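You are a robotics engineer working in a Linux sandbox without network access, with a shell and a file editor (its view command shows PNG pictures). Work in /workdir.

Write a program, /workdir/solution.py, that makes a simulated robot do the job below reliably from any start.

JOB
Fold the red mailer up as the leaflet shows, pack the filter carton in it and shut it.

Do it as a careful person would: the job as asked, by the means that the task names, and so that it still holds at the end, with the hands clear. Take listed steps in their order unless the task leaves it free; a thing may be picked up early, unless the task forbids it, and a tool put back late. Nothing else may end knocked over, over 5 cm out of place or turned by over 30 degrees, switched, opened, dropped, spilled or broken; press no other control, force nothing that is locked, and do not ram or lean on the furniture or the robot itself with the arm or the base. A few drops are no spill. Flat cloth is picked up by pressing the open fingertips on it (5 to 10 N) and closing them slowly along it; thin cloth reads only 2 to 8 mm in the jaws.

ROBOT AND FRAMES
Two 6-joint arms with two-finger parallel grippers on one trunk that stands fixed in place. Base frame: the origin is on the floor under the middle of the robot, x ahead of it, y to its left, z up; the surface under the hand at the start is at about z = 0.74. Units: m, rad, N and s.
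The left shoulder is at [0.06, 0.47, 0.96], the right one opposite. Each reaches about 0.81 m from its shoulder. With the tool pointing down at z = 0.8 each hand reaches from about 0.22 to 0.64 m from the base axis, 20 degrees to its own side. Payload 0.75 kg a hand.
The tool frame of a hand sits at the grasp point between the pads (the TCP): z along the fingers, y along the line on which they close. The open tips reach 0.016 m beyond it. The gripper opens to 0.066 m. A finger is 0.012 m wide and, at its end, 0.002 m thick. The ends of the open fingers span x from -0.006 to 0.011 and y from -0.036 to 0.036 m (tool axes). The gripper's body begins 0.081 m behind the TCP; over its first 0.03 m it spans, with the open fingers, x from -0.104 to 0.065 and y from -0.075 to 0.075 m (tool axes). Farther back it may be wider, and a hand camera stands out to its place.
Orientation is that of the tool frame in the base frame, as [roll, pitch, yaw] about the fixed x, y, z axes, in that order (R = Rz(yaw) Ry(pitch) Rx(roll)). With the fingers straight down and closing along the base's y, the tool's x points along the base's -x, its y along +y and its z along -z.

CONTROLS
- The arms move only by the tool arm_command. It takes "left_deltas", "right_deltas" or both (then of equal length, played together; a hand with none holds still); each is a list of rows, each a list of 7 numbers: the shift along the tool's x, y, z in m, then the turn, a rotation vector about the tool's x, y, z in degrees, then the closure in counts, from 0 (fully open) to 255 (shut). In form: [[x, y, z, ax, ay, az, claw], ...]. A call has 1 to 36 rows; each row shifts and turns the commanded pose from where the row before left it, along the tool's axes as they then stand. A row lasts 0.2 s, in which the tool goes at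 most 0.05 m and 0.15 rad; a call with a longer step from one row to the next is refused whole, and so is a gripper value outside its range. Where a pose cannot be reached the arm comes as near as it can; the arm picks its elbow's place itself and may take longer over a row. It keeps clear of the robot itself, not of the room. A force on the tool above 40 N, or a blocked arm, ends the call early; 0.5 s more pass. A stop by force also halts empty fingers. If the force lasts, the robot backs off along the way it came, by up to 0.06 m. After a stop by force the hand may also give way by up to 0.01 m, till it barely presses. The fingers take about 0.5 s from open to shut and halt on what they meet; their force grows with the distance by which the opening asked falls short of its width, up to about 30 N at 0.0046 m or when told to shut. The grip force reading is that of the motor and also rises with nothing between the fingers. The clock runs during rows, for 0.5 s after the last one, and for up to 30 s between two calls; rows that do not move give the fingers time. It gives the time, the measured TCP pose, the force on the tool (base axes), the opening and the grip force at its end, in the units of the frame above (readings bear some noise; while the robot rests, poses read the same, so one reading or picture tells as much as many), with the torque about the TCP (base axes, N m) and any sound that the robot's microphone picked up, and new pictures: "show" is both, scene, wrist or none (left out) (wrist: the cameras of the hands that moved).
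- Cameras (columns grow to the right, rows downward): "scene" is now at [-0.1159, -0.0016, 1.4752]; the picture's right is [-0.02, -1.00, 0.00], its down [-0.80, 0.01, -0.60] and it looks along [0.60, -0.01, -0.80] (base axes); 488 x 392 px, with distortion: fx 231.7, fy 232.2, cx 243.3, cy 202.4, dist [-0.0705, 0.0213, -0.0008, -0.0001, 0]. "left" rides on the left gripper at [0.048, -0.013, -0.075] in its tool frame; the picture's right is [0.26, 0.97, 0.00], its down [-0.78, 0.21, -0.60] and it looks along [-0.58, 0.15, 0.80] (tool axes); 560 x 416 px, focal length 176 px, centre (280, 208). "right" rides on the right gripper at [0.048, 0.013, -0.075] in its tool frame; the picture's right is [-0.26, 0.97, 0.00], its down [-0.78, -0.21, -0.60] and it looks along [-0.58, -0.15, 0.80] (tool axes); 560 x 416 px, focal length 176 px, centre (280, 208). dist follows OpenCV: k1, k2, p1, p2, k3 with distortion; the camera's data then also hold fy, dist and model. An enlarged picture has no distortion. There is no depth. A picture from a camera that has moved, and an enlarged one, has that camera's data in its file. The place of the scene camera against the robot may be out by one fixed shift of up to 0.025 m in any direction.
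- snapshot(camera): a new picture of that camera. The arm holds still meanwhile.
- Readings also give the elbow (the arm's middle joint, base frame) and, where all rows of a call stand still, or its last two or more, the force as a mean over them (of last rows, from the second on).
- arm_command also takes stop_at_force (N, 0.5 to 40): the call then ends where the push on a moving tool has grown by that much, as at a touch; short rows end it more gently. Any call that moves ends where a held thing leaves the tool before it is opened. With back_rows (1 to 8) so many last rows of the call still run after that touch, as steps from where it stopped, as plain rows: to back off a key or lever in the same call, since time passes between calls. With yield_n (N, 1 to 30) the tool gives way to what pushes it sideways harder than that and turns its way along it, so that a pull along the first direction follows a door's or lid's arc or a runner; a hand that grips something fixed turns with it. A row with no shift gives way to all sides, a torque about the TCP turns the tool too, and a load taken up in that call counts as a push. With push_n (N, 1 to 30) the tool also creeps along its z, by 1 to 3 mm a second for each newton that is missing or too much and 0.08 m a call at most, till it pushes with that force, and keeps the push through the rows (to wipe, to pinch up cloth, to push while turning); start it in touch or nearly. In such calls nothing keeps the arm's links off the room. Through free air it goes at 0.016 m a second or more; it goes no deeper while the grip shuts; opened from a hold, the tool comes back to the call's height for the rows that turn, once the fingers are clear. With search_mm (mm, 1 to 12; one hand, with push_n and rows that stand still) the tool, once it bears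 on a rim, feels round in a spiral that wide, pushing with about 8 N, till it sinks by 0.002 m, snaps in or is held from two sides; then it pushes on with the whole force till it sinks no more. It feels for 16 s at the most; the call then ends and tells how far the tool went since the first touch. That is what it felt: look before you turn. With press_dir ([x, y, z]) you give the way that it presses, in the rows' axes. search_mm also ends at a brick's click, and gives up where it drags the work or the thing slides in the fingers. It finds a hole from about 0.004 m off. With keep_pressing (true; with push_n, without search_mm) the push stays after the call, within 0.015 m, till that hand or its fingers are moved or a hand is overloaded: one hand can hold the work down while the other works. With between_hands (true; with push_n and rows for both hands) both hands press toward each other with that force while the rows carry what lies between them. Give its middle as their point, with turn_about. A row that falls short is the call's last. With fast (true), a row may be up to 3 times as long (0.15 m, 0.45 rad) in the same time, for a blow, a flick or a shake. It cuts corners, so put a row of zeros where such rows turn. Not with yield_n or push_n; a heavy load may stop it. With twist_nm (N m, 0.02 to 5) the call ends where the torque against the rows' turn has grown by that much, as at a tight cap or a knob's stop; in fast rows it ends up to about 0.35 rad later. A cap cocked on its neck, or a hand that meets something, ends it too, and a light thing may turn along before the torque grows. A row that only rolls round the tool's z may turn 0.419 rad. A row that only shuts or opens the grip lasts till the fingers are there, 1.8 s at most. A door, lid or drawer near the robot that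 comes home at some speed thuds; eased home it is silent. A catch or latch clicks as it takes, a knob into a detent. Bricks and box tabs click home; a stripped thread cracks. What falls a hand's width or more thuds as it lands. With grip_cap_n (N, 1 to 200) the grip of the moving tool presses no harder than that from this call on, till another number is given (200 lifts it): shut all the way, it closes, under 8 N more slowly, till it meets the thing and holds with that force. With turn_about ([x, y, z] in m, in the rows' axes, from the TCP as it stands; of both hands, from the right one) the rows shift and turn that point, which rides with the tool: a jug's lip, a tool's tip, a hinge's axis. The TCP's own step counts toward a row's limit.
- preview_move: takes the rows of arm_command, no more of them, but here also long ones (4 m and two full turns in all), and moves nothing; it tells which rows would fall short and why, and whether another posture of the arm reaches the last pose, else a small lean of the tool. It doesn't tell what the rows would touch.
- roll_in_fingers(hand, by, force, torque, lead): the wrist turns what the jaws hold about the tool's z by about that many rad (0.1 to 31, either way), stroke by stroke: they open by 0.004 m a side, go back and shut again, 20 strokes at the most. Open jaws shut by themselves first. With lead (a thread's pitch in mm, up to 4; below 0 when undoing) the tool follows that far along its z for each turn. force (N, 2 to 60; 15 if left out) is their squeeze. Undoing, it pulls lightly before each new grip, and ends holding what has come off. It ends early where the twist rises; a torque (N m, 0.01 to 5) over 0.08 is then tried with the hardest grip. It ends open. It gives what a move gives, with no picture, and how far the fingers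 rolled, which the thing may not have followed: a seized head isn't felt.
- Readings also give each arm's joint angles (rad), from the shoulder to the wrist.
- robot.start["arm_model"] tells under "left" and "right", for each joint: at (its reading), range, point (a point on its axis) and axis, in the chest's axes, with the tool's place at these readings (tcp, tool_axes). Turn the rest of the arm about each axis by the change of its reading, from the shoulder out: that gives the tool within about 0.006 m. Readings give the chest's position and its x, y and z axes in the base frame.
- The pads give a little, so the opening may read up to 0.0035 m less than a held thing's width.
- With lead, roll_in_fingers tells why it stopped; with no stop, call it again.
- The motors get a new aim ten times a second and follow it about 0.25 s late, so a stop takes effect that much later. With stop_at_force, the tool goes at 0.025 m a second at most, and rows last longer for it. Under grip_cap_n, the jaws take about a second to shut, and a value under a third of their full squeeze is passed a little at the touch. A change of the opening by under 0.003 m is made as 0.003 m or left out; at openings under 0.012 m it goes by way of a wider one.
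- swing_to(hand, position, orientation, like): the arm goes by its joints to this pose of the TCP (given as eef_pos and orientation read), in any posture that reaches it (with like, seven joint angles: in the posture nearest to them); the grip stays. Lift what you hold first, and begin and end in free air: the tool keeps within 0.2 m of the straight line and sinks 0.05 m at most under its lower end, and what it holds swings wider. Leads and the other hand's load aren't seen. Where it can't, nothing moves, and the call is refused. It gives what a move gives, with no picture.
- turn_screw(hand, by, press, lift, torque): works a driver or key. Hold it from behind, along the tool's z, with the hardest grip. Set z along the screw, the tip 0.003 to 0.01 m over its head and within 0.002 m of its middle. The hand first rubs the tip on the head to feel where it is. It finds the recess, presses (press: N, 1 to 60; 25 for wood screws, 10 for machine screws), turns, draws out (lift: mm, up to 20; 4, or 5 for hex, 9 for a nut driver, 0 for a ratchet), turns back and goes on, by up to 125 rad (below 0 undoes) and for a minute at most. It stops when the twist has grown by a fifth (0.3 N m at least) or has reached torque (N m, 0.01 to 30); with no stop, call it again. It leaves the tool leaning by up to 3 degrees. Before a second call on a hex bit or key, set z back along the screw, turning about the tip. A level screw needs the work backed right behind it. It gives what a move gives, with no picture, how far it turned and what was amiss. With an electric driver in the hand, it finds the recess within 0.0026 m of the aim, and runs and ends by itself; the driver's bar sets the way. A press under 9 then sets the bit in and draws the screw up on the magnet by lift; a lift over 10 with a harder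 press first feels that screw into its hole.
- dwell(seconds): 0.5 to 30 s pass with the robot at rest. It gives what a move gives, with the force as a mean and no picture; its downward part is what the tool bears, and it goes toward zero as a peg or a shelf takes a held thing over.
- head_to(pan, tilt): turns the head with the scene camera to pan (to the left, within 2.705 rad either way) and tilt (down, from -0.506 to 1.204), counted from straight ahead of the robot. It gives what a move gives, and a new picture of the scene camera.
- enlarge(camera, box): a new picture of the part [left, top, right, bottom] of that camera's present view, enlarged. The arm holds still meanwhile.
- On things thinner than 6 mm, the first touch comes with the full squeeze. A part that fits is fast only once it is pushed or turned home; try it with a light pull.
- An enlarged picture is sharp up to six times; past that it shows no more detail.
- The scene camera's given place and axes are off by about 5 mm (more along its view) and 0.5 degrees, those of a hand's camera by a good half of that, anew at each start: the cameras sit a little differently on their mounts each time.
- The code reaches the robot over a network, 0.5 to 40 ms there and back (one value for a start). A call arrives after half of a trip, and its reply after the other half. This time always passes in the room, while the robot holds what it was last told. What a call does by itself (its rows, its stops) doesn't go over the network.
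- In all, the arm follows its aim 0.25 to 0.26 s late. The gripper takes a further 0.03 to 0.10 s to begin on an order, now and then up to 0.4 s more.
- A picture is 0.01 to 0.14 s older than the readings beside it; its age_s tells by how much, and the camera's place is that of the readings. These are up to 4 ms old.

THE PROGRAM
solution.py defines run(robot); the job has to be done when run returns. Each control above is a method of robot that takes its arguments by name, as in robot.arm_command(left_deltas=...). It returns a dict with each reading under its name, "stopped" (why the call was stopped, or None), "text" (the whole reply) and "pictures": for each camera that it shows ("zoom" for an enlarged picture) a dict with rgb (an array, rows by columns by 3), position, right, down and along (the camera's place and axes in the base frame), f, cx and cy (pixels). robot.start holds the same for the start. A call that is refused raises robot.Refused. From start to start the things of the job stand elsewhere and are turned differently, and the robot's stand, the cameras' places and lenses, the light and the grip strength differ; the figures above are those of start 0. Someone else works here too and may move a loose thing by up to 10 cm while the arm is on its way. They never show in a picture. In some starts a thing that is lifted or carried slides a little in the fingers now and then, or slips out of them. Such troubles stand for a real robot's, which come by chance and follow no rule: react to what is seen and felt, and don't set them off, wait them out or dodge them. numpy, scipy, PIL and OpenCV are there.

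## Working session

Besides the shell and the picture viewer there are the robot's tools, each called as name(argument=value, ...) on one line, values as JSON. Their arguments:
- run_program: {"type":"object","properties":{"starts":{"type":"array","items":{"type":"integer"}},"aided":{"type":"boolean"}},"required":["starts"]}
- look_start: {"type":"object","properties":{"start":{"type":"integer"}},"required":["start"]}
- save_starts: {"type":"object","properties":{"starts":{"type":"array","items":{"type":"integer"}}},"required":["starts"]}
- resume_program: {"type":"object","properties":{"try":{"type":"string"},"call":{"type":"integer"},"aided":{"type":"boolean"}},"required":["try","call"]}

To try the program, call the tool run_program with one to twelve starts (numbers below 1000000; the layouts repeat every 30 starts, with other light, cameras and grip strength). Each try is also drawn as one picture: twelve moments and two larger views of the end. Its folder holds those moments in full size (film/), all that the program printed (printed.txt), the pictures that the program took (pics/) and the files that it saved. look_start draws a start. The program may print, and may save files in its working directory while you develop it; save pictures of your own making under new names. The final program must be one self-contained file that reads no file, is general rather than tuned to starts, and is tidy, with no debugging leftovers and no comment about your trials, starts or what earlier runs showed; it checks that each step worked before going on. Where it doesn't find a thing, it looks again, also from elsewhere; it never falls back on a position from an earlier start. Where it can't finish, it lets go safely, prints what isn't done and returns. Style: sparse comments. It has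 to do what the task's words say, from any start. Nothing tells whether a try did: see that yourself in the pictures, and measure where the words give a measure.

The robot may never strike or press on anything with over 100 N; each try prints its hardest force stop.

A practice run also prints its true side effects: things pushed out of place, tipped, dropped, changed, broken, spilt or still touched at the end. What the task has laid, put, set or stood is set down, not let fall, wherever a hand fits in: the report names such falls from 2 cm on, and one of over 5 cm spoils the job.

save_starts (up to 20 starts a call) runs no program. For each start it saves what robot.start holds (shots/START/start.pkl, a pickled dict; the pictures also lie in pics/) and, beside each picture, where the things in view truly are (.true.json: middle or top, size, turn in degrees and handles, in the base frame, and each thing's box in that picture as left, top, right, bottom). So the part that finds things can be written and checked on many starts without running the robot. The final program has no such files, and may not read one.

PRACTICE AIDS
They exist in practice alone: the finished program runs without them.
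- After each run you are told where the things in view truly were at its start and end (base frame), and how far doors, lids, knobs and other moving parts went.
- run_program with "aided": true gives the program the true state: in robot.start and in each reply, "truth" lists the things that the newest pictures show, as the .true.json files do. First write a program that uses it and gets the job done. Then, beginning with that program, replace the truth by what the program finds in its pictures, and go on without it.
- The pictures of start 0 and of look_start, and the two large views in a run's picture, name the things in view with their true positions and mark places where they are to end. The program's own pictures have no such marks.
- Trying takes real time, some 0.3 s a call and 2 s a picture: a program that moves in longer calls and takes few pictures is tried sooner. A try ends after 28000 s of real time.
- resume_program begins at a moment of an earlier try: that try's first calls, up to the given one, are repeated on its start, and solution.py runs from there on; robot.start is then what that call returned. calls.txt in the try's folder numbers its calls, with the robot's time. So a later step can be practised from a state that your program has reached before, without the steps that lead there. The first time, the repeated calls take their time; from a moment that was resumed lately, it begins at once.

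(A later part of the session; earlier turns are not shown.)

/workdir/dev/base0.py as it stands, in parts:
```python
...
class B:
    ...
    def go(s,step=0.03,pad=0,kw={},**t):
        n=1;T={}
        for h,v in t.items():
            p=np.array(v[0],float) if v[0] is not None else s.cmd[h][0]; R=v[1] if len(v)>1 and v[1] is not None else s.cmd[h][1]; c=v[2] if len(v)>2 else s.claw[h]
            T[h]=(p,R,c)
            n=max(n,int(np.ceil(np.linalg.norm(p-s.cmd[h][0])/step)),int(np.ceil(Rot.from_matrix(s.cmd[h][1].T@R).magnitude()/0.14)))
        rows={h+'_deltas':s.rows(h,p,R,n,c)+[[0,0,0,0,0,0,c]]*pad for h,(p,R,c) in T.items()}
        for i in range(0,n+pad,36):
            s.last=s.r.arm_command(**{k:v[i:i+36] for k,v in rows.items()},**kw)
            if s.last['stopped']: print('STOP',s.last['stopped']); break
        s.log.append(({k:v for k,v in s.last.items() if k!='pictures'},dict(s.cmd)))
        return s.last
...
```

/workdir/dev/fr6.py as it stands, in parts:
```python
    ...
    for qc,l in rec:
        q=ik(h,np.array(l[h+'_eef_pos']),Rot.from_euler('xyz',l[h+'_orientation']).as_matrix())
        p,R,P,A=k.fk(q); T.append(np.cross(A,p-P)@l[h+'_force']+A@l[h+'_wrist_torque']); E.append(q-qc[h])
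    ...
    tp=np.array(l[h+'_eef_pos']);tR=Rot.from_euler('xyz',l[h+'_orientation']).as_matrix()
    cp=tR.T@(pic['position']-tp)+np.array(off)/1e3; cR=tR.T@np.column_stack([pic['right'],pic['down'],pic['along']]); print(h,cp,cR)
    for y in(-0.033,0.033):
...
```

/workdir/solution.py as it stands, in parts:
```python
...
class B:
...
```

View /workdir/pics/m.png

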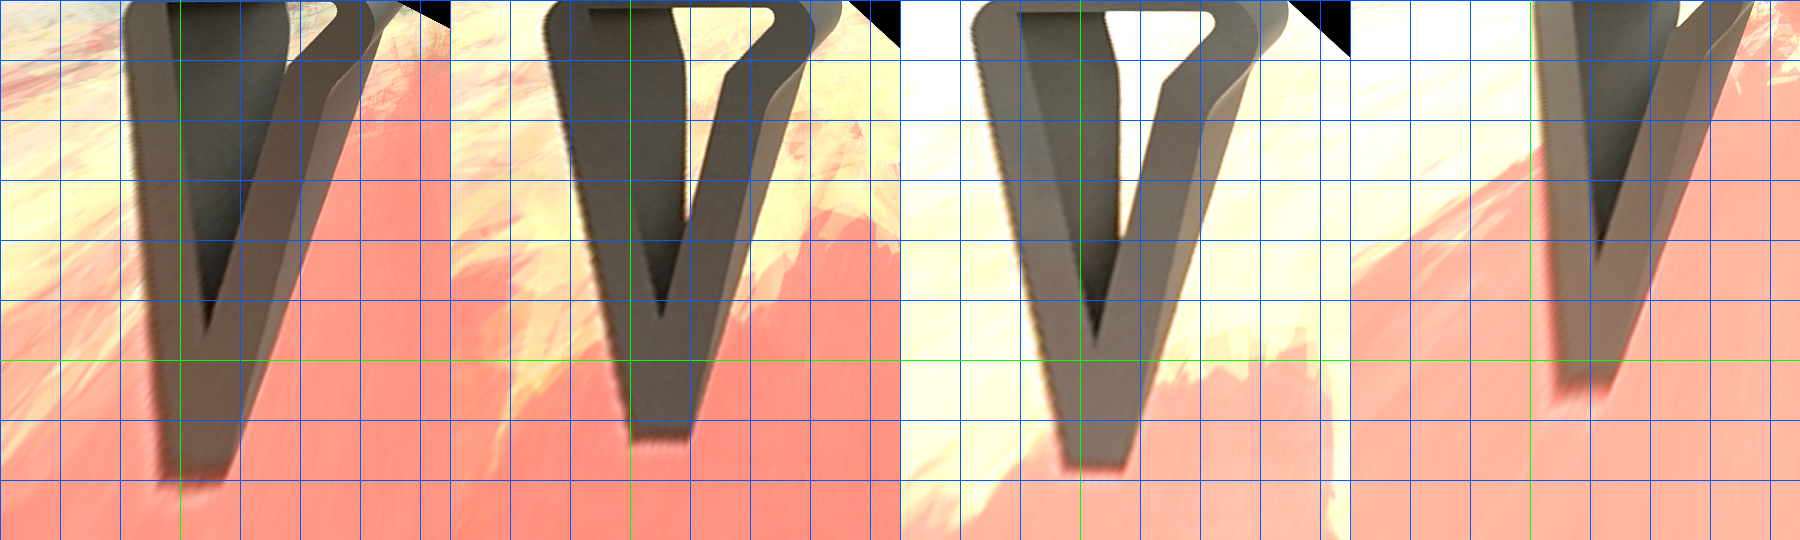

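```bash
cd /workdir; mkdir -p src
cat > src/a_base.py <<'E'
"""Folds the red mailer, packs the filter carton in it and shuts it.

Lengths are in mm. Joint angles are in rad, all other angles in degrees.
The mailer's frame has its origin under the middle of the floor, x along the
long side and y toward the lid.
"""
from collections import namedtuple

import cv2
import numpy as np
from scipy import ndimage
from scipy.optimize import least_squares
from scipy.spatial.transform import Rotation

TABLE = 740.0
EX, EY, EZ = np.eye(3)


class Failure(Exception):
    """A step could not be done."""


def vec(*values):
    return np.array(values, float)


def unit(v):
    return np.asarray(v, float) / np.linalg.norm(v)


def sin(deg):
    return np.sin(np.radians(deg))


def cos(deg):
    return np.cos(np.radians(deg))


def wrap(deg):
    return (deg + 180.0) % 360.0 - 180.0


def turn(rotvec):
    return cv2.Rodrigues(np.array(rotvec, float))[0]


def about(axis, deg):
    return turn(unit(axis) * np.radians(deg))


def rotvec_of(R):
    return Rotation.from_matrix(R).as_rotvec()


class Pose:
    """A rigid transform."""

    def __init__(self, p=(0, 0, 0), R=np.eye(3)):
        self.p, self.R = np.array(p, float), np.array(R, float)

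    def __matmul__(self, other):
        return Pose(self.p + self.R @ other.p, self.R @ other.R)

    def __call__(self, points):
        return np.asarray(points, float) @ self.R.T + self.p

    def inv(self):
        return Pose(-self.R.T @ self.p, self.R.T)

    def moved(self, shift):
        return Pose(self.p + shift, self.R)

    def toward(self, other, part):
        step = turn(part * rotvec_of(self.R.T @ other.R))
        return Pose(self.p + part * (other.p - self.p), self.R @ step)

    def twist(self):
        return np.r_[self.p, rotvec_of(self.R)]

    @property
    def yaw(self):
        return np.degrees(np.arctan2(self.R[1, 0], self.R[0, 0]))


def small_pose(twist):
    return Pose(twist[:3], turn(twist[3:]))


def on_table(x, y, yaw):
    return Pose((x, y, TABLE), about(EZ, yaw))


def axes(along, closing):
    """The hand's axes for fingers that point along one direction and close along another."""
    z = unit(along)
    y = unit(closing - z * np.dot(closing, z))
    return np.column_stack([np.cross(y, z), y, z])


DOWN = axes(-EZ, EY)
E
cat > src/b_arm.py <<'E'


# ---------------------------------------------------------------- the arms

UPPER_ARM = vec(59.5, 0, 300)
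FOREARM, WRIST_TO_TCP = 300.0, 199.7
TIP = Pose((2.5, 0, 16))  # midway between the ends of the fingers
OPEN = 66.0
STIFFNESS = vec(43, 265, 227, 10, 37, 10.4)  # N m / rad
DROOP = np.radians([0, 0.2, 0.12, 0.6, 0.2, 1.4])  # per N m of gravity
PLAY = np.radians([0.19, 0.47, 0.43, 0.16, 0.24, 0.18])  # half the band in which friction holds a joint
PLAY_PER_LOAD = np.radians([0, 0.087, 0, 0, 0, 0])
ROW_TIME, MAX_ROWS = 0.2, 36

# A point of a path: the pose of the fingertips, their opening and the force they exert.
Way = namedtuple("Way", "pose gap push", defaults=(None, (0, 0, 0)))


class Arm:
    """One arm: its kinematics, its calibration and what its motors were last told."""

    def __init__(self, name, start):
        self.name = name
        self.sign = 1 if name == "right" else -1
        model = start["arm_model"][name]
        self.shoulder = 1000 * (vec(*model["point"][1]) + start["chest position"])
        self.limits = np.delete(model["range"], 2, axis=0)
        self.stand, self.offsets, self.hand = Pose(), np.zeros(6), TIP
        self.gap, self.push = OPEN, np.zeros(3)
        self.read(start)
        self.lose_aim()

    def chain(self, q):
        """The joints' axes, a point on each, and the TCP, as the motors count them."""
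        spin = EZ * self.sign
        R, joint_axes, frames = np.eye(3), [], []
        for axis, angle in zip((spin, EY, EY, spin, EY, spin), q):
            joint_axes.append(R @ axis)
            R = R @ turn(axis * angle)
            frames.append(R)
        elbow = self.shoulder + frames[1] @ UPPER_ARM
        wrist = elbow + frames[2][:, 2] * FOREARM
        points = [self.shoulder, self.shoulder, elbow, wrist, wrist, wrist]
        return np.array(joint_axes), np.array(points), Pose(wrist + R[:, 2] * WRIST_TO_TCP, R)

    def forward(self, q):
        return self.chain(q)[2]

    def inverse(self, tcp, near):
        w = tcp.p - tcp.R[:, 2] * WRIST_TO_TCP - self.shoulder
        upper, bend = np.linalg.norm(UPPER_ARM), np.arctan2(UPPER_ARM[0], UPPER_ARM[2])
        elbow = np.arccos(np.clip((w @ w - upper**2 - FOREARM**2) / (2 * upper * FOREARM), -1, 1))
        heading = np.arctan2(w[1], w[0])
        lean = np.arctan2(np.hypot(w[0], w[1]), w[2])
        lean -= np.arctan2(FOREARM * np.sin(elbow), upper + FOREARM * np.cos(elbow))
        M = (turn(EZ * heading) @ turn(EY * (lean + elbow))).T @ tcp.R
        options = []
        for flip in (1, -1):
            q = vec(self.sign * heading, lean - bend, elbow + bend,
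                    self.sign * np.arctan2(flip * M[1, 2], flip * M[0, 2]),
                    flip * np.arccos(np.clip(M[2, 2], -1, 1)),
                    self.sign * np.arctan2(flip * M[2, 1], -flip * M[2, 0]))
            options.append(near + (q - near + np.pi) % (2 * np.pi) - np.pi)
        return min(options, key=lambda q: np.abs(q - near).sum())

    def flange(self, q):
        return self.stand @ self.forward(q + self.offsets)

    def joints_for(self, pose, near):
        tcp = self.stand.inv() @ pose @ self.hand.inv()
        return self.inverse(tcp, near + self.offsets) - self.offsets

    def margin(self, q):
        """How far the joints are from their ends, from a straight elbow and from a straight wrist."""
        return min((q - self.limits[:, 0]).min(), (self.limits[:, 1] - q).min(), q[2] - 0.22)

    @property
    def pose(self):
        return self.flange(self.q) @ self.hand

    def sag(self, q):
        """How far gravity draws each joint from its aim, and the joint's play."""
        joint_axes, points, tcp = self.chain(q)
        shoulder, elbow, wrist = points[1:4]
        masses = ((1, 0.80, shoulder + 0.68 * (elbow - shoulder)),
                  (2, 0.73, elbow + 0.62 * (wrist - elbow)),
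                  (5, 0.76, tcp((-12, 0, -110))))
        torque = np.zeros(6)
        for last, mass, centre in masses:
            lever = np.cross(joint_axes, centre - points)[:last + 1, 2]
            torque[:last + 1] -= 9.8e-3 * mass * lever
        return DROOP * torque, PLAY + PLAY_PER_LOAD * np.abs(torque)

    def aim_for(self, q, direction, push):
        """The aim that takes the joints to q, moving in the given directions and exerting a force."""
        droop, play = self.sag(q)
        joint_axes, points, tcp = self.chain(q)
        torque = 1e-3 * np.cross(joint_axes, tcp(TIP.p) - points) @ push
        return q - droop + direction * play + torque / STIFFNESS

    def read(self, reply):
        rough = np.delete(reply[self.name + "_joint angles"], 2)
        R = Rotation.from_euler("xyz", reply[self.name + "_orientation"]).as_matrix()
        self.tcp = Pose(1000 * vec(*reply[self.name + "_eef_pos"]), R)
        self.q = self.inverse(self.tcp, rough)
        self.width = 1000 * reply[self.name + "_width"]

    def lose_aim(self):
        """Start afresh from the measured pose where the commanded one isn't known."""
        self.aim = self.q - self.sag(self.q)[0]
        self.direction, self.push, self.doubt = np.zeros(6), np.zeros(3), 1.0
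        self.goal = self.q.copy()

    def expected(self, q, aims):
        """Where the joints come to rest in free air after these aims."""
        for aim in aims:
            droop, play = self.sag(q)
            q = np.clip(q, aim + droop - play, aim + droop + play)
        return q


class Rig:
    """Moves the arms along paths, making up for their sag and friction."""

    def __init__(self, robot):
        self.robot = robot
        self.left, self.right = Arm("left", robot.start), Arm("right", robot.start)
        self.arms = (self.left, self.right)
        self.reply = robot.start

    def other(self, arm):
        return self.left if arm is self.right else self.right

    def take(self, reply):
        self.reply = reply
        for arm in self.arms:
            arm.read(reply)
        return reply

    def move(self, paths, speed=120.0, free=False, **options):
        """Plays one path for each given arm, point by point in step with each other.

        With free, the hands touch nothing heavy, so the miss at the end tells about the aim.
        """
        steps = {arm: [] for arm in paths}
        last = {arm: Way(arm.flange(arm.goal) @ arm.hand, arm.gap, arm.push) for arm in paths}
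        for k in range(max(map(len, paths.values()))):
            ways = {arm: path[min(k, len(path) - 1)] for arm, path in paths.items()}
            count = max(self.rows_between(last[arm].pose, ways[arm].pose, speed) for arm in paths)
            for arm, way in ways.items():
                way = Way(way.pose, last[arm].gap if way.gap is None else way.gap, vec(*way.push))
                for part in np.arange(1, count + 1) / count:
                    near = steps[arm][-1][0] if steps[arm] else arm.goal
                    q = arm.joints_for(last[arm].pose.toward(way.pose, part), near)
                    steps[arm].append((q, way.gap, last[arm].push + part * (way.push - last[arm].push)))
                last[arm] = way
        return self.play(steps, free, lead=speed < 100, **options)

    def swing(self, goals, speed=0.6, **options):
        """Takes arms through free air to the given joints, in a straight line of the joints."""
        count = max(int(np.abs(q - arm.goal).max() / (speed * ROW_TIME)) + 1 for arm, q in goals.items())
        steps = {arm: [(arm.goal + (q - arm.goal) * k / count, arm.gap, np.zeros(3)) for k in range(1, count + 1)]
                 for arm, q in goals.items()}
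        return self.play(steps, True, **options)

    @staticmethod
    def rows_between(a, b, speed):
        angle = np.linalg.norm(rotvec_of(a.R.T @ b.R))
        by_turn = angle / min(0.12, speed * ROW_TIME / 110)
        return int(max(np.linalg.norm(b.p - a.p) / (speed * ROW_TIME), by_turn) - 1e-6) + 1

    def play(self, steps, free, lead=False, **options):
        for arm, path in steps.items():
            if min(arm.margin(q) for q, _, _ in path) < 0.03:
                raise Failure(f"the {arm.name} arm cannot reach where it has to go")
        rows = {arm: [] for arm in steps}
        now = {arm: (arm.goal, arm.direction, arm.gap, arm.push) for arm in steps}
        for k in range(len(next(iter(steps.values())))):
            turned = {arm: np.where(np.abs(path[k][0] - now[arm][0]) > 4e-4,
                                    np.sign(path[k][0] - now[arm][0]), now[arm][1]) for arm, path in steps.items()}
            # Joints that reverse first take up their play, while the hand stands still.
            if lead and any(np.any((turned[a] != now[a][1])[1:3] & (np.abs(steps[a][k][0] - now[a][0])[1:3] > 3e-3))
                            for a in steps):
                for arm, (q, _, gap, push) in now.items():
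                    rows[arm].append((arm.aim_for(q, turned[arm], push), gap))
            for arm, path in steps.items():
                q, gap, push = path[k]
                rows[arm].append((arm.aim_for(q, turned[arm], push), gap))
                now[arm] = (q, turned[arm], gap, push)
        expected = {arm: arm.expected(arm.q, [aim for aim, _ in rows[arm]]) for arm in steps}
        for arm, state in now.items():
            arm.goal, arm.direction, arm.gap, arm.push = state
        self.send(rows, options)
        for arm in steps:
            if free and not arm.push.any():
                miss = arm.q - expected[arm]
                arm.aim = arm.aim + arm.doubt * miss
                arm.doubt = max(0.35, 0.7 * arm.doubt)
        return self.reply

    def send(self, rows, options):
        deltas = {arm: [] for arm in rows}
        for k in range(len(next(iter(rows.values())))):
            spans = {arm: (arm.forward(arm.aim), arm.forward(path[k][0])) for arm, path in rows.items()}
            twists = [(a.inv() @ b).twist() for a, b in spans.values()]
            parts = int(max(max(np.linalg.norm(t[:3]) / 48, np.linalg.norm(t[3:]) / 0.145) for t in twists)) + 1
            for arm, (a, b) in spans.items():
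                arm.aim, gap = rows[arm][k]
                claw = float(np.clip(255 * (1 - gap / OPEN), 0, 255))
                for i in range(parts):
                    t = (a.toward(b, i / parts).inv() @ a.toward(b, (i + 1) / parts)).twist()
                    deltas[arm].append([*map(float, t[:3] / 1000), *map(float, np.degrees(t[3:])), claw])
        total = len(next(iter(deltas.values())))
        for first in range(0, total, MAX_ROWS):
            call = {arm.name + "_deltas": d[first:first + MAX_ROWS] for arm, d in deltas.items()}
            extra = {k: v for k, v in options.items() if k != "show" or first + MAX_ROWS >= total}
            reply = self.take(self.robot.arm_command(**call, **extra))
            short = [f"{key}: {reply[key]}" for key in reply if " hand " in key and "row" in str(reply[key])]
            if reply["stopped"] or short:
                for arm in self.arms:
                    if reply["stopped"] or any(text.startswith(arm.name) for text in short):
                        arm.lose_aim()
                raise Stopped(reply["stopped"] or short[0])

    def settle(self, arms, within=1.2, tries=3):
        """Corrects the hands in free air till they are where their paths ended."""
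        for _ in range(tries):
            off = [arm for arm in arms
                   if np.linalg.norm(arm.pose.p - (arm.flange(arm.goal) @ arm.hand).p) > within]
            if not off:
                return
            steps = {arm: [(arm.goal, arm.gap, np.zeros(3))] for arm in off}
            for arm in off:
                arm.goal = np.where(np.abs(arm.q - arm.goal) > 1.2e-3, arm.q, arm.goal)
            self.play(steps, True)


class Stopped(Failure):
    """The robot ended a move early."""
E
cat > dev/fing.py <<'E'
import pickle
exec(open('src/a_base.py').read())
np.set_printoptions(precision=2,suppress=True,linewidth=200)
D=[]
for s in range(30):
    st=pickle.load(open(f'shots/{s}/start.pkl','rb'))
    for h in('left','right'):
        p=st['pictures'][h]; T=Pose(1000*vec(*st[h+'_eef_pos']),Rotation.from_euler('xyz',st[h+'_orientation']).as_matrix())
        C=T.inv()@Pose(1000*p['position'],Rotation.from_matrix(np.column_stack([p['right'],p['down'],p['along']])).as_matrix())
        D.append((h,p,C))
for h in('left','right'):
    t=np.array([C.twist() for a,p,C in D if a==h]); print(h,t.mean(0),t[:,:3].std(0),np.degrees(t[:,3:].std(0)),np.std([p['f'] for a,p,C in D if a==h]))
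def edges(m):
    E=[]
    for s in(-1,1):
        E+=[((m[0],s*33,16),(m[1],s*33,16)),((m[0],s*33,16),(m[2],s*m[3],-4)),((m[1],s*m[6],16),(m[4],s*m[5],-4))]
    P=[];Q=[]
    for a,b in E:
        for t in np.linspace(.15,.85,8): P.append(vec(*a)+t*(vec(*b)-a)); Q.append(unit(vec(*b)-a))
    return np.array(P),np.array(Q)
def proj(p,C,P): X=C.inv()(P); return vec(p['cx'],p['cy'])+p['f']*X[:,:2]/X[:,2:]
m=vec(-2.5,7.5,-5.5,34,12.5,40,35); sh=np.zeros((len(D),3))
for rad in(12,8,5,3,3):
    obs=[]
    for (h,p,C),d in zip(D,sh):
        P,Q=edges(m); Cc=C.moved(d); u=proj(p,Cc,P); t=proj(p,Cc,P+Q)-u; n=np.c_[t[:,1],-t[:,0]]; n/=np.linalg.norm(n,axis=1)[:,None]
        ins=proj(p,Cc,np.c_[0*P[:,0]+2.5,np.sign(P[:,1])*34,np.minimum(P[:,2],10)-2]); n*=np.sign(((u-ins)*n).sum(1))[:,None]
        s=np.arange(-rad-1,rad+1.01,.25); q=u[:,None]+s[None,:,None]*n[:,None]
        v=ndimage.map_coordinates(cv2.GaussianBlur(p['rgb'][...,0].astype('f4'),(0,0),.6),[q[...,1],q[...,0]],order=1); g=v[:,8:]-v[:,:-8]; k=g.argmax(1)
        obs.append((u+s[k+4][:,None]*n,n,g.max(1)>25))
    def res(x):
        P,Q=edges(x[:7]); r=[((proj(p,C.moved(d),P)-o[0])*o[1]).sum(1)*o[2] for (h,p,C),d,o in zip(D,x[7:].reshape(-1,3),obs)]
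        return np.r_[np.concatenate(r),x[7:]*0.1,(x[:7]-vec(-2.5,7.5,-5.5,34,12.5,40,35))*.3]
    f=least_squares(res,np.r_[m,sh.ravel()],loss='cauchy',f_scale=rad/6,max_nfev=8); m=f.x[:7]; sh=f.x[7:].reshape(-1,3)
    r=f.fun[:48*len(D)].reshape(len(D),48); ok=np.array([o[2] for o in obs])
    good=((abs(r)<0.7)&ok).sum(1)>34
    print(rad,m,'good',good.sum(),'mean',sh[good].mean(0),'sd',sh[good].std(0),'medres',np.median(abs(r[ok])))
print(np.array([np.median(r[good][:,i][ok[good][:,i]]) for i in range(48)]).reshape(6,8))
print(sh[[8,9,22,23]])
E
time python3 dev/fing.py
```

```text
left [ 48.28 -12.81 -74.76  -0.54  -0.42   1.26] [0.35 0.41 0.19] [0.06 0.07 0.07] 5.684341886080802e-14
right [ 48.24  12.73 -75.18  -0.45  -0.58   1.76] [0.42 0.3  0.15] [0.08 0.07 0.06] 5.684341886080802e-14
12 [-1.07  8.48 -6.87 34.44 13.39 41.17 35.61] good 35 mean [0.51 0.61 0.32] sd [1.67 1.37 1.36] medres 0.33333647148290735
8 [-1.02  8.66 -7.46 34.61 13.12 42.49 35.27] good 52 mean [0.03 0.7  0.59] sd [2.46 1.54 2.71] medres 0.18663221313423223
5 [-1.02  8.6  -7.57 34.66 12.97 42.87 35.39] good 56 mean [-0.11  0.72  0.64] sd [2.64 1.52 2.66] medres 0.21130274244411643
3 [-1.27  8.32 -7.97 34.72 12.61 43.21 35.44] good 56 mean [-0.39  0.76  0.59] sd [2.61 1.53 2.77] medres 0.21857326713146705
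3 [-1.28  8.37 -7.96 34.73 12.56 43.46 35.34] good 56 mean [-0.4   0.74  0.63] sd [2.58 1.52 2.7 ] medres 0.2220283526908141
[[-0.03 -0.02  0.01  0.01 -0.    0.    0.   -0.02]
 [ 0.02  0.    0.01  0.01 -0.01  0.   -0.01 -0.01]
 [-0.04 -0.01 -0.04 -0.13 -0.04 -0.01 -0.   -0.04]
 [ 0.    0.   -0.01 -0.   -0.01 -0.01  0.    0.02]
 [ 0.01  0.    0.02  0.    0.01  0.01  0.01  0.01]
 [ 0.09  0.12  0.    0.02  0.06  0.04  0.03  0.05]]
[[-0.04  0.42  0.41]
 [ 0.9   1.87  1.15]
 [-2.71  2.28  5.43]
 [ 0.39 -0.17 -0.72]]
real	0m11.992s
user	0m17.581s
sys	0m0.316s
```

```bash
cd /workdir; sed -i 's/TIP = Pose((2.5, 0, 16))/TIP = Pose((3.5, 0, 16))/' src/b_arm.py; cat > src/c_model.py <<'E'


# ---------------------------------------------------------------- the mailer

CARD = 2.7  # thickness
HALF_X, HALF_Y, WALL = 88.4, 51.5, 53.0
CARTON = vec(50, 100, 28)

# A panel as it lies in the flat blank: the point and the axis of its crease, and its corners.
# cuts lists the sides, by their first corner, that are cut edges and not creases.
Panel = namedtuple("Panel", "parent pivot axis corners cuts")


def symmetric(half):
    return half + [(-x, y) for x, y in reversed(half)]


def blank():
    panels = {
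        "floor": Panel(None, None, None, symmetric([(88.4, -51.5), (88.4, 51.5)]), ()),
        "front": Panel("floor", (0, -51.5), -EX, symmetric([(8, -96), (11, -104.5), (85.6, -104.5), (85.6, -51.5)]),
                       (1, 5)),
        "back": Panel("floor", (0, 51.5), EX, symmetric([(85.6, 51.5), (85.6, 104.6)]), ()),
        "lid": Panel("back", (0, 104.6), EX, symmetric([(77.7, 104.6), (77.7, 204.3)]), ()),
        "tuck": Panel("lid", (0, 204.3), EX,
                      symmetric([(72.4, 204.3), (72.4, 227.3), (71, 236.3), (66.5, 244), (59, 249.4), (50, 250.8)]),
                      tuple(range(11))),
    }
    ear = [(85, 54.7), (128.8, 54.8), (132.4, 58.4), (132.4, 86.7), (107.4, 101), (85, 102.3)]
    wing = [(77, 107.3), (88.2, 110.1), (99.7, 117.9), (110.8, 131.7), (120.9, 148.6), (120.9, 182), (77, 197.6)]
    for s in (-1, 1):
        sided = {
            "front ear": ("front", 85, [(x, -y) for x, y in ear], (1, 2, 3, 4)),
            "back ear": ("back", 85, ear, (1, 2, 3, 4)),
            "outer": ("floor", 88.4, [(88.4, -52.7), (141.4, -52.7), (141.4, 52.7), (88.4, 52.7)], ()),
            "top": (("outer", s), 141.4, [(141.4, -48.7), (148.2, -48.4), (148.2, 48.4), (141.4, 48.7)], (0, 2)),
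            "inner": (("top", s), 148.2,
                      [(148.2, -48.4), (199.3, -45.7), (199.3, -12), (199.3, 12), (199.3, 45.7), (148.2, 48.4)],
                      (0, 1, 3, 4)),
            "wing": ("lid", 77, wing, tuple(range(6))),
        }
        for name, (parent, x, corners, cuts) in sided.items():
            panels[name, s] = Panel(parent, (s * x, 0), -s * EY, [(s * a, b) for a, b in corners], cuts)
    return panels


PANELS = blank()


def placed(angles):
    """Where each panel's flat coordinates lie in the mailer's frame, z = 0 in the middle of the card."""
    frames = {}
    for name, panel in PANELS.items():
        if panel.parent is None:
            frames[name] = Pose((0, 0, CARD / 2))
        else:
            R, pivot = turn(panel.axis * np.radians(angles.get(name, 0.0))), vec(*panel.pivot, 0)
            frames[name] = frames[panel.parent] @ Pose(pivot - R @ pivot, R)
    return frames


def rim(name, sides, spacing=3.0):
    """Points along sides of a panel, each with a point further along and one further out."""
    corners = np.c_[PANELS[name].corners, np.zeros(len(PANELS[name].corners))]
    out = []
    for i in sides:
        a, b = corners[i], corners[(i + 1) % len(corners)]
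        along = unit(b - a)
        outward = np.cross(along, EZ)
        outward *= np.sign(outward @ ((a + b) / 2 - corners.mean(0)))
        count = max(1, int(np.linalg.norm(b - a) / spacing))
        for part in (np.arange(count) + 0.5) / count:
            p = a + part * (b - a)
            out.append([p, p + along, p + outward])
    return np.array(out).reshape(-1, 3, 3)


FLAT_RIM = np.concatenate([rim(name, panel.cuts) for name, panel in PANELS.items()]) + EZ * CARD


def finger_rim():
    """The outlines of the open fingers' ends as a hand's camera sees them, in the tool's frame."""
    out = []
    for s in (-1, 1):
        for a, b, outward in (((-1.3, 33, 16), (8.4, 33, 16), EZ), ((-1.3, 33, 16), (-8, 34.7, -4), -EX),
                              ((8.4, 35.3, 16), (12.6, 43.5, -4), EX + s * EY)):
            a, b = vec(*a) * (1, s, 1), vec(*b) * (1, s, 1)
            out += [[p, p + unit(b - a), p + outward] for p in np.linspace(a, b, 12)[2:-2]]
    return np.array(out)
E
cat > src/d_vision.py <<'E'


# ---------------------------------------------------------------- pictures

class View:
    """A picture without distortion, and the camera that took it."""

    def __init__(self, picture, pose=None):
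        self.rgb = cv2.GaussianBlur(picture["rgb"].astype(np.float32), (0, 0), 0.7)
        self.red = self.rgb[..., 0] - 1.25 * self.rgb[..., 1]
        self.f, self.centre = picture["f"], vec(picture["cx"], picture["cy"]) - 0.5
        R = Rotation.from_matrix(np.column_stack([picture[k] for k in ("right", "down", "along")])).as_matrix()
        self.told = Pose(1000 * vec(*picture["position"]), R)
        self.pose = pose or self.told

    def pixels(self, local):
        return self.centre + self.f * local[..., :2] / np.maximum(local[..., 2:], 1.0)

    def project(self, points):
        return self.pixels(self.pose.inv()(points))

    @staticmethod
    def sample(image, uv):
        return ndimage.map_coordinates(image, [uv[..., 1], uv[..., 0]], order=1, cval=np.nan)

    def from_above(self, xs, ys, z):
        grid = np.stack([*np.meshgrid(xs, ys), np.full((len(ys), len(xs)), z)], -1)
        uv = self.project(grid).astype(np.float32)
        return cv2.remap(self.rgb, uv[..., 0], uv[..., 1], cv2.INTER_LINEAR)

    def steps(self, image, uv, normals, reach):
        """How much an image falls at each half pixel along the normals, and how bright it is to either side."""
        line = uv[:, None] + np.arange(-reach - 3, reach + 3.1, 0.5)[:, None] * normals[:, None]
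        values, light = self.sample(image, line), np.nan_to_num(self.sample(self.rgb[..., 0], line))
        return np.nan_to_num(values[:, 5:-7] - values[:, 7:-5]), light[:, :-12], light[:, 12:]

    def card_edges(self, uv, normals, reach):
        fall, inside, outside = self.steps(self.red, uv, normals, reach)
        return fall * (outside > 0.7 * inside)  # a black finger in front of the card makes no edge

    def finger_edges(self, uv, normals, reach):
        return self.steps(-self.rgb[..., 0], uv, normals, reach)[0]


def outward_normals(uv):
    along = uv[:, 1] - uv[:, 0]
    normals = np.c_[along[:, 1], -along[:, 0]]
    normals /= np.maximum(np.linalg.norm(normals, axis=1, keepdims=True), 1e-9)
    return normals * np.where(((uv[:, 2] - uv[:, 0]) * normals).sum(1) < 0, -1, 1)[:, None]


def strongest(profiles, reach):
    """The offset in pixels and the height of each profile's peak."""
    i, k = np.arange(len(profiles)), np.clip(profiles.argmax(1), 1, profiles.shape[1] - 2)
    a, b, c = profiles[i, k - 1], profiles[i, k], profiles[i, k + 1]
    return 0.5 * (k + np.clip(0.5 * (a - c) / np.minimum(a - 2 * b + c, -1e-6), -1, 1)) - reach, b


Fit = namedtuple("Fit", "x hits information")


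def fit_edges(view, edges, model, spread, reaches, start=None):
    """Finds the x for which model(x), rim points in the camera's frame, lies on the picture's edges."""
    spread = np.asarray(spread, float)
    x = np.zeros(len(spread)) if start is None else np.array(start, float)
    for reach in reaches:
        local = model(x)
        uv = view.pixels(local)
        normals = outward_normals(uv)
        offset, height = strongest(edges(uv[:, 0], normals, reach), reach)
        seen = (height > max(4.0, 0.25 * np.percentile(height, 90))) & (local[:, 0, 2] > 20)
        J = np.stack([((view.pixels(model(x + d)[:, 0]) - uv[:, 0]) * normals).sum(1) / d.sum()
                      for d in np.diag(spread * 1e-3)], 1)
        step, scale = np.zeros(len(x)), max(reach / 6, 0.5)
        for _ in range(8):
            weight = seen / (1 + ((offset - J @ step) / scale) ** 2) / scale**2
            information = J.T @ (J * weight[:, None])
            step = np.linalg.solve(information + np.diag(spread**-2), J.T @ (weight * offset) - x / spread**2)
        x = x + step
    return Fit(x, seen & (np.abs(offset - J @ step) < 1.0), information)


def wood_or_red(rgb):
    """1 for red card, -1 for the bench and other bright things, 0 for what is dark or unseen."""
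    r, g = rgb[..., 0], rgb[..., 1]
    red = (r > 1.75 * g) & (r > 30)
    bright = ~red & (r > 0.7 * np.median(r[red])) if red.any() else ~red
    return red.astype(np.float32) - bright


def shadow(angles, pose, eye, origin, cell, size):
    """The mailer's outline as it is seen from the eye against the bench."""
    mask = np.zeros((size, size), np.uint8)
    for name, frame in placed(angles).items():
        corners = (pose @ frame)(np.c_[PANELS[name].corners, np.zeros(len(PANELS[name].corners))])
        flat = eye + (corners - eye) * ((TABLE - eye[2]) / (corners[:, 2:] - eye[2]))
        cv2.fillPoly(mask, [np.round(((flat[:, :2] - origin) / cell + size // 2) * 8).astype(np.int32)], 1, shift=3)
    return mask


def search_mailer(view, angles, around, yaws, reach):
    """The pose on the bench at which the mailer's outline covers the red best, and how well."""
    cell, size = 3.0, 201
    half = size // 2 + int(reach / cell)
    ticks = np.arange(-half, half + 1) * cell
    ground = wood_or_red(view.from_above(around[0] + ticks, around[1] + ticks, TABLE))
    best = (-np.inf, None)
    for yaw in yaws:
        mask = shadow(angles, on_table(*around[:2], yaw), view.pose.p, around[:2], cell, size)
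        border = cv2.dilate(mask, np.ones((9, 9), np.uint8)) - mask
        scores = cv2.matchTemplate(ground, mask.astype(np.float32) - border, cv2.TM_CCORR)
        _, score, _, at = cv2.minMaxLoc(scores)
        shift = (vec(*at) - int(reach / cell)) * cell
        best = max(best, (score / mask.sum(), on_table(*(around[:2] + shift), yaw)), key=lambda b: b[0])
    return best


def camera_from_blank(view, mailer, spread, reaches):
    """The camera's pose from the outline of the flat blank."""
    local = (view.pose.inv() @ mailer)(FLAT_RIM)
    fit = fit_edges(view, view.card_edges, lambda x: small_pose(x).inv()(local), spread, reaches)
    return view.pose @ small_pose(fit.x), fit


def blank_from_camera(view, mailer, reaches):
    def model(x):
        return (view.pose.inv() @ mailer @ Pose((x[0], x[1], 0), about(EZ, x[2])))(FLAT_RIM)

    fit = fit_edges(view, view.card_edges, model, (20, 20, 10), reaches)
    return mailer @ Pose((*fit.x[:2], 0), about(EZ, fit.x[2])), fit


def fit_arm(arm, shots, mailer, mount):
    """Fits the arm's stand, its joint offsets and its camera's mount to pictures of the flat blank."""
    spread = np.r_[[15] * 3, np.radians([0.7] * 3), np.radians([1, 1, 1, 3, 3, 3]), [5] * 3, np.radians([1] * 3)]
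    floor = np.diag(np.r_[[0.3] * 3, np.radians([0.06] * 3)] ** 2)

    def adopt(x):
        arm.stand = Pose(mailer.p) @ small_pose(x[:6]) @ Pose(-mailer.p)
        arm.offsets, arm.lens = x[6:12], mount @ small_pose(x[12:])

    def misses(x):
        adopt(x)
        return np.concatenate([w @ ((arm.flange(q) @ arm.lens).inv() @ seen).twist() for q, seen, w in found]
                              + [x / spread])

    x, found = np.zeros(18), []
    wide, narrow = (30, 30, 20, 20, 12, 8, 5, 3, 3), (12, 8, 5, 3, 3)
    for reaches in (wide, wide, narrow):
        adopt(x)
        found = []
        for q, view in shots:
            view.pose = arm.flange(q) @ arm.lens
            seen, fit = camera_from_blank(view, mailer, np.r_[[15] * 3, np.radians([5] * 3)], reaches)
            if fit.hits.sum() > 100:
                cover = 4 * np.linalg.inv(fit.information + 1e-6 * np.eye(6)) + floor
                found.append((q, seen, np.linalg.cholesky(np.linalg.inv(cover)).T))
        if len(found) < 3:
            return False
        x = least_squares(misses, x, x_scale=spread, loss="soft_l1", max_nfev=25).x
    left_over = np.linalg.norm(misses(x)[:-18].reshape(-1, 6), axis=1)
    arm.quality = np.round(left_over, 1)
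    return np.sum(left_over < 7) >= 6


def fit_fingers(arm, views, mount):
    """Finds the fingertips against the hand's camera."""
    view = views[0]
    view.rgb = np.median([v.rgb for v in views], axis=0)
    local, points = mount.inv(), finger_rim()
    fit = fit_edges(view, view.finger_edges, lambda x: local(points + x), [4] * 3, (12, 12, 8, 5, 3, 3))
    arm.hand = arm.lens @ local @ Pose(fit.x) @ TIP
    return fit.hits.mean() > 0.7
E
cat > src/e_bench.py <<'E'


# ---------------------------------------------------------------- finding things

class Bench(Rig):
    """The robot with what it knows of its own errors and of the things in front of it."""

    def __init__(self, robot):
        super().__init__(robot)
        self.eye, self.mailer, self.angles = None, None, {}
        self.scene = None

    def park(self, *arms, gap=None, **options):
        """Takes hands, which must be clear of the mailer, to their own sides."""
        paths = {}
        for arm in arms:
            here = arm.flange(arm.goal) @ arm.hand
            up = here.moved(EZ * max(0.0, TABLE + 190 - here.p[2]))
            if arm.margin(arm.joints_for(up, arm.goal)) > 0.05:
                paths[arm] = [Way(up, gap)]
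        if paths:
            self.move(paths, 180, free=True)
        goals = {arm: arm.joints_for(Pose((300, -arm.sign * 300, TABLE + 220), DOWN), vec(0, 0, 1.5, 0, 1.5, 0))
                 for arm in arms}
        self.swing(goals, **options)

    def zoom(self, centre, radius):
        """An enlarged picture of the scene camera round a point."""
        local = (self.eye or self.scene.told).inv()(centre)
        u, v = self.scene.pixels(local)
        rows, columns = self.scene.red.shape
        half = np.clip(self.scene.f * radius / local[2], rows / 12, rows / 2) * vec(columns / rows, 1)
        middle = np.clip((u, v), half, vec(columns, rows) - half)
        box = [int(round(e)) for e in (*(middle - half), *(middle + half))]
        return View(self.robot.enlarge(camera="scene", box=box)["pictures"]["zoom"], self.eye)

    def find_blank(self):
        """Finds the flat blank and sets the scene camera right by it."""
        for pan, tilt in ((0.0, 0.98), (0.3, 0.9), (-0.3, 0.9)):
            self.scene = View(self.take(self.robot.head_to(pan=pan, tilt=tilt))["pictures"]["scene"])
            self.eye = None
            middle = vec(400, 0, TABLE)
            score, pose = search_mailer(self.zoom(middle, 380), {}, middle, np.arange(-180, 180, 4), 280)
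            if score < 0.6:
                continue
            view = self.zoom(pose((0, 50, 0)), 220)
            pose, _ = blank_from_camera(view, pose, (16, 12, 8, 6))
            eye, fit = camera_from_blank(view, pose, np.r_[[25] * 3, np.radians([1.5] * 3)], (10, 8, 5, 3, 3, 3))
            if fit.hits.mean() > 0.55:
                self.eye, self.mailer = eye, pose
                return
        raise Failure("the flat mailer was not found")

    def blank_has_moved(self):
        view = self.zoom(self.mailer((0, 50, 0)), 220)
        pose, fit = blank_from_camera(view, self.mailer, (5, 3, 3))
        return fit.hits.mean() < 0.4 or np.abs(pose(FLAT_RIM[:, 0]) - self.mailer(FLAT_RIM[:, 0])).max() > 1.0

    def calibrate(self, arm):
        """Looks at the blank from several postures to learn where the fingertips truly are."""
        target = self.mailer((0, 30, 0))
        home = np.degrees(np.arctan2(*(arm.shoulder - target)[1::-1]))
        shots = []
        for side, lean, distance, roll in ((0, 20, 150, 1.6), (45, 35, 130, 1.0), (55, 15, 110, 0.3),
                                           (10, 5, 120, -0.6), (-10, 30, 140, -1.5), (-55, 20, 110, -0.9),
                                           (-50, 40, 150, 0.0), (-20, 45, 160, 0.9), (0, 25, 100, 0.1)):
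            for ease in (0, 8, 16):
                heading = home - arm.sign * side
                back = vec(sin(lean + ease) * cos(heading), sin(lean + ease) * sin(heading), cos(lean + ease))
                q = arm.joints_for(Pose(target + distance * back, axes(-back, EY)), vec(0, 0, 1.5, 0, 1.5, 0))
                q[5] = roll
                if arm.margin(q) > 0.12:
                    reply = self.swing({arm: q}, show="wrist")
                    view = View(reply["pictures"][arm.name])
                    mount = arm.tcp.inv() @ view.told
                    shots.append((arm.q, view))
                    break
        self.park(arm)
        return fit_arm(arm, shots, self.mailer, mount) and fit_fingers(arm, [view for _, view in shots], mount)

    def get_bearings(self):
        self.park(*self.arms, gap=OPEN)
        self.find_blank()
        for arm in self.arms:
            for _ in range(3):
                good = self.calibrate(arm)
                if self.blank_has_moved():
                    self.refind_blank()
                elif good:
                    break
            else:
                raise Failure(f"the {arm.name} hand could not be measured against the mailer")

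    def refind_blank(self):
        middle = self.mailer.p
        score, pose = search_mailer(self.zoom(middle, 380), {}, middle, np.arange(-180, 180, 4), 200)
        self.mailer, fit = blank_from_camera(self.zoom(pose((0, 50, 0)), 220), pose, (16, 12, 8, 5, 3, 3))
        if fit.hits.mean() < 0.4:
            raise Failure("the flat mailer was lost from sight")
E
cat > dev/devlib.py <<'E'


# ---- dev only
import pickle, base64, zlib, time, traceback
np.set_printoptions(precision=1, suppress=True, linewidth=200)
_LOG = open('log.txt', 'w')
def log(*a): print(*a, file=_LOG, flush=True)
class Spy:
    def __init__(s, robot, n=0):
        s.robot, s.start, s.n, s.Refused, s.truth, s.hist = robot, robot.start, n, robot.Refused, {}, []
        s.fresh = set(); s.note(robot.start)
    def note(s, r):
        if 'truth' in r:
            s.fresh = {t['name'] for t in r['truth']}
            s.truth.update({t['name']: t for t in r['truth']})
    def __getattr__(s, name):
        def call(**kw):
            r = getattr(s.robot, name)(**kw); s.n += 1; s.note(r)
            for k in r:
                if 'sound' in k or 'hear' in k or 'micro' in k: log('   SOUND', s.n, k, r[k])
            if r.get('stopped'): log('   STOPPED', s.n, r['stopped'])
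            return r
        return call
def true_name(k):
    if isinstance(k, str): return 'red mailer ' + {'front': 'front wall', 'back': 'back wall', 'lid': 'lid', 'tuck': 'tuck flap'}[k]
    return 'red mailer ' + ('left ' if k[1] < 0 else 'right ') + {'outer': 'outer wall', 'top': 'wall top', 'inner': 'inner wall', 'wing': 'lid wing'}.get(k[0], k[0])
def short(k): return k if isinstance(k, str) else ('L' if k[1] < 0 else 'R') + k[0].replace('front ', 'f').replace('back ', 'b')
def true_angles(b):
    return {k: b.robot.truth[true_name(k)]['now'] for k in PANELS if k != 'floor' and true_name(k) in b.robot.truth}
def true_pose(b):
    m = b.robot.truth['red mailer']; return on_table(1000 * m['centre'][0], 1000 * m['centre'][1], m['yaw'])
def tr(b, tag=''):
    m = b.robot.truth.get('red mailer')
    if m: log(f'[{b.robot.n}] {tag} | box', np.array(m['centre']) * 1000, m['yaw'], m['tilt'], '' if 'red mailer' in b.robot.fresh else '(old)',
        ' '.join(f"{short(k)}={v:.0f}{'' if true_name(k) in b.robot.fresh else '?'}" for k, v in true_angles(b).items() if abs(v) > 1))
def where(b, arm, tag=''):
    g = arm.flange(arm.goal) @ arm.hand; B = b.mailer.inv()
    log(f'[{b.robot.n}] {tag} {arm.name} at', B(arm.pose.p), 'err', B.R @ (arm.pose.p - g.p), 'F', b.reply[arm.name + '_force'], 'w %.1f' % arm.width)
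def checkpoint(b, name):
    r, rep = b.robot, b.reply; b.robot = None; b.reply = {k: v for k, v in rep.items() if k not in ('pictures', 'truth')}
    keep = {k: getattr(b.scene, k) for k in ('rgb', 'red')}; b.scene.rgb = None; b.scene.red = np.zeros(keep['red'].shape, bool)
    def plain(o):
        if isinstance(o, Arm): return ('@armref', o.name)
        if isinstance(o, Pose): return ('@pose', o.p, o.R)
        if isinstance(o, View): return ('@view', plain(o.__dict__))
        if isinstance(o, dict): return {k: plain(v) for k, v in o.items()}
        if isinstance(o, (list, tuple)) and type(o) in (list, tuple): return type(o)(plain(v) for v in o)
        return o
    st = (plain(b.__dict__), {a.name: plain(a.__dict__) for a in b.arms}, r.n, r.truth)
    open(f'ck_{name}.pkl', 'wb').write(zlib.compress(pickle.dumps(st)))
    b.robot, b.reply = r, rep; b.scene.__dict__.update(keep); log(f'== checkpoint {name} at call {r.n}, t={rep.get("time_s")}')
def restore(cls, robot):
    d, arms, n, truth = pickle.loads(zlib.decompress(base64.b64decode(STATE)))
    spy = Spy(robot, n); spy.truth = {**truth, **spy.truth}
    b = cls.__new__(cls); A = {k: Arm.__new__(Arm) for k in arms}
    def live(o):
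        if isinstance(o, tuple) and o and isinstance(o[0], str) and o[0][:1] == '@':
            if o[0] == '@armref': return A[o[1]]
            if o[0] == '@pose': return Pose(o[1], o[2])
            v = View.__new__(View); v.__dict__.update(live(o[1])); return v
        if isinstance(o, dict): return {k: live(v) for k, v in o.items()}
        if type(o) in (list, tuple): return type(o)(live(v) for v in o)
        return o
    for k in arms: A[k].__dict__.update(live(arms[k]))
    b.__dict__.update(live(d)); b.robot = spy
    return b
def run(robot):
    t0 = time.time(); cls = globals().get('Job', Bench)
    b = restore(cls, robot) if STATE else cls(Spy(robot))
    try: experiment(b)
    except Exception: log(traceback.format_exc()[-1200:]); print('EXC')
    log('done: calls', b.robot.n, 'real %.0f' % (time.time() - t0))
E
cat > build.py <<'E'
import sys,glob,base64,zlib,pickle
src=''.join(open(f).read() for f in sorted(glob.glob('/workdir/src/*.py')))
if len(sys.argv)>1:
    src+=open('/workdir/dev/devlib.py').read()+open(sys.argv[1]).read()
    raw=open(sys.argv[2],'rb').read() if len(sys.argv)>2 else b''
    src+='\nSTATE=%r\n'%base64.b64encode(raw).decode()
    if raw: print('resume at call',pickle.loads(zlib.decompress(raw))[2])
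compile(src,'solution.py','exec'); open('/workdir/solution.py','w').write(src)
E
cat > dev/x1.py <<'E'
def experiment(b):
    b.get_bearings()
    tr(b); log('mailer', b.mailer.p, b.mailer.yaw, 'eye', (b.scene.told.inv() @ b.eye).twist()[:3])
    for a in b.arms: log(a.name, a.quality, np.degrees(a.offsets), a.stand(b.mailer.p) - b.mailer.p, a.hand.p)
    checkpoint(b, 'cal')
    for a in b.arms:
        for (x, y, lean) in ((0, 0, 20), (-50, 30, 40), (60, -20, 10), (0, 120, 30)):
            P = b.mailer((x, y, 0)); R = about(EX, a.sign * lean) @ DOWN
            b.move({a: [Way(Pose(P + EZ * 60, R), 0)]}, 150, free=True); where(b, a, 'far')
            b.move({a: [Way(Pose(P + EZ * 12, R), 0)]}, 60, free=True); where(b, a, 'near')
            b.settle([a]); where(b, a, 'settled')
            b.move({a: [Way(Pose(P + EZ * CARD, R), 0, (0, 0, -4))]}, 30); where(b, a, 'touch4')
            b.move({a: [Way(Pose(P + EZ * CARD, R), 0, (0, 0, -10))]}, 30); where(b, a, 'touch10')
            if x == 0 and y == 0: b.zoom(P, 60); b.robot.snapshot(camera=a.name)
            b.move({a: [Way(Pose(P + EZ * 40, R), 0)]}, 80, free=True); where(b, a, 'up')
        b.park(a); tr(b)
E
python3 build.py dev/x1.py
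```

```text
(no output)
```

run_program(starts=[19], aided=true)

```text
start 19: the program ran to its end; ended at 90 s after 47 calls; force stops 0; side effects: none; picture: runs/008_start19/film.png
truly, at the start (base frame, m): red mailer middle [0.371, -0.014, 0.741], turned -3.0 degrees; filter carton middle [0.377, -0.326, 0.754], turned 134.0 degrees; red mailer inside top [0.372, -0.01, 0.743], turned -3.0 degrees; red mailer back wall middle [0.375, 0.065, 0.741], turned to -0.0 degrees (shut 90.0, open 0.0); red mailer lid middle [0.379, 0.141, 0.741], turned to -0.0 degrees (shut 90.0, open 0.0); red mailer left back ear middle [0.268, 0.068, 0.741], turned to 0.0 degrees (shut 90.0, open 0.0); red mailer left lid wing middle [0.283, 0.146, 0.741], turned to 0.0 degrees (shut 90.0, open 0.0); red mailer left outer wall middle [0.257, -0.008, 0.741], turned to -0.0 degrees (shut 90.0, open 0.0); red mailer right back ear middle [0.482, 0.058, 0.741], turned to 0.0 degrees (shut 90.0, open 0.0); red mailer right lid wing middle [0.475, 0.137, 0.741], turned to 0.0 degrees (shut 90.0, open 0.0); red mailer tuck flap middle [0.383, 0.213, 0.741], turned to -0.0 degrees (shut 90.0, open 0.0); red mailer left wall top middle [0.227, -0.006, 0.741], turned to -0.0 degrees (shut 90.0, open 0.0); red mailer right outer wall middle [0.486, -0.019, 0.741], turned to -0.0 degrees (shut 90.0, open 0.0); red mailer front wall middle [0.368, -0.091, 0.741], turned to 0.0 degrees (shut 90.0, open 0.0); red mailer left inner wall middle [0.198, -0.005, 0.741], turned to -0.0 degrees (shut 90.0, open 0.0); red mailer left front ear middle [0.26, -0.085, 0.741], turned to -0.0 degrees (shut 90.0, open 0.0)
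truly, at the end (base frame, m): red mailer middle [0.368, -0.008, 0.742], turned -3.0 degrees; filter carton middle [0.377, -0.326, 0.754], turned 134.0 degrees; red mailer inside top [0.368, -0.004, 0.743], turned -3.0 degrees; red mailer right outer wall middle [0.483, -0.015, 0.742], turned to 0.0 degrees (shut 90.0, open 0.0); red mailer right front ear middle [0.47, -0.091, 0.742], turned to 0.0 degrees (shut 90.0, open 0.0); red mailer right wall top middle [0.513, -0.016, 0.742], turned to -0.0 degrees (shut 90.0, open 0.0); red mailer front wall middle [0.363, -0.085, 0.742], turned to 0.1 degrees (shut 90.0, open 0.0); red mailer right back ear middle [0.48, 0.062, 0.742], turned to 0.0 degrees (shut 90.0, open 0.0); red mailer right inner wall middle [0.542, -0.018, 0.742], turned to -0.0 degrees (shut 90.0, open 0.0); red mailer back wall middle [0.373, 0.07, 0.741], turned to 0.0 degrees (shut 90.0, open 0.0); red mailer right lid wing middle [0.473, 0.142, 0.742], turned to 0.0 degrees (shut 90.0, open 0.0); red mailer left front ear middle [0.256, -0.078, 0.742], turned to 0.0 degrees (shut 90.0, open 0.0); red mailer left outer wall middle [0.253, -0.001, 0.742], turned to 0.1 degrees (shut 90.0, open 0.0); red mailer lid middle [0.377, 0.147, 0.742], turned to -0.0 degrees (shut 90.0, open 0.0); red mailer left back ear middle [0.266, 0.075, 0.742], turned to 0.0 degrees (shut 90.0, open 0.0); red mailer left wall top middle [0.223, 0.001, 0.742], turned to -0.0 degrees (shut 90.0, open 0.0)
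truly, parts that move: red mailer back wall turns from 90 (shut) to 0 (open) degrees: -0 at the start, -0 to -0 on the way, 0 at the end; red mailer lid turns from 90 (shut) to 0 (open) degrees: -0 at the start, -0 to -0 on the way, -0 at the end; red mailer left back ear turns from 90 (shut) to 0 (open) degrees: 0 at the start, 0 to 0 on the way, 0 at the end; red mailer left lid wing turns from 90 (shut) to 0 (open) degrees: 0 at the start, 0 to 0 on the way, 0 at the end; red mailer left outer wall turns from 90 (shut) to 0 (open) degrees: -0 at the start, -0 to 0.1 on the way, 0.1 at the end; red mailer right back ear turns from 90 (shut) to 0 (open) degrees: 0 at the start, 0 to 0 on the way, 0 at the end; red mailer right lid wing turns from 90 (shut) to 0 (open) degrees: 0 at the start, 0 to 0 on the way, 0 at the end; red mailer tuck flap turns from 90 (shut) to 0 (open) degrees: -0 at the start, -0 to -0 on the way, -0 at the end
EXC
```

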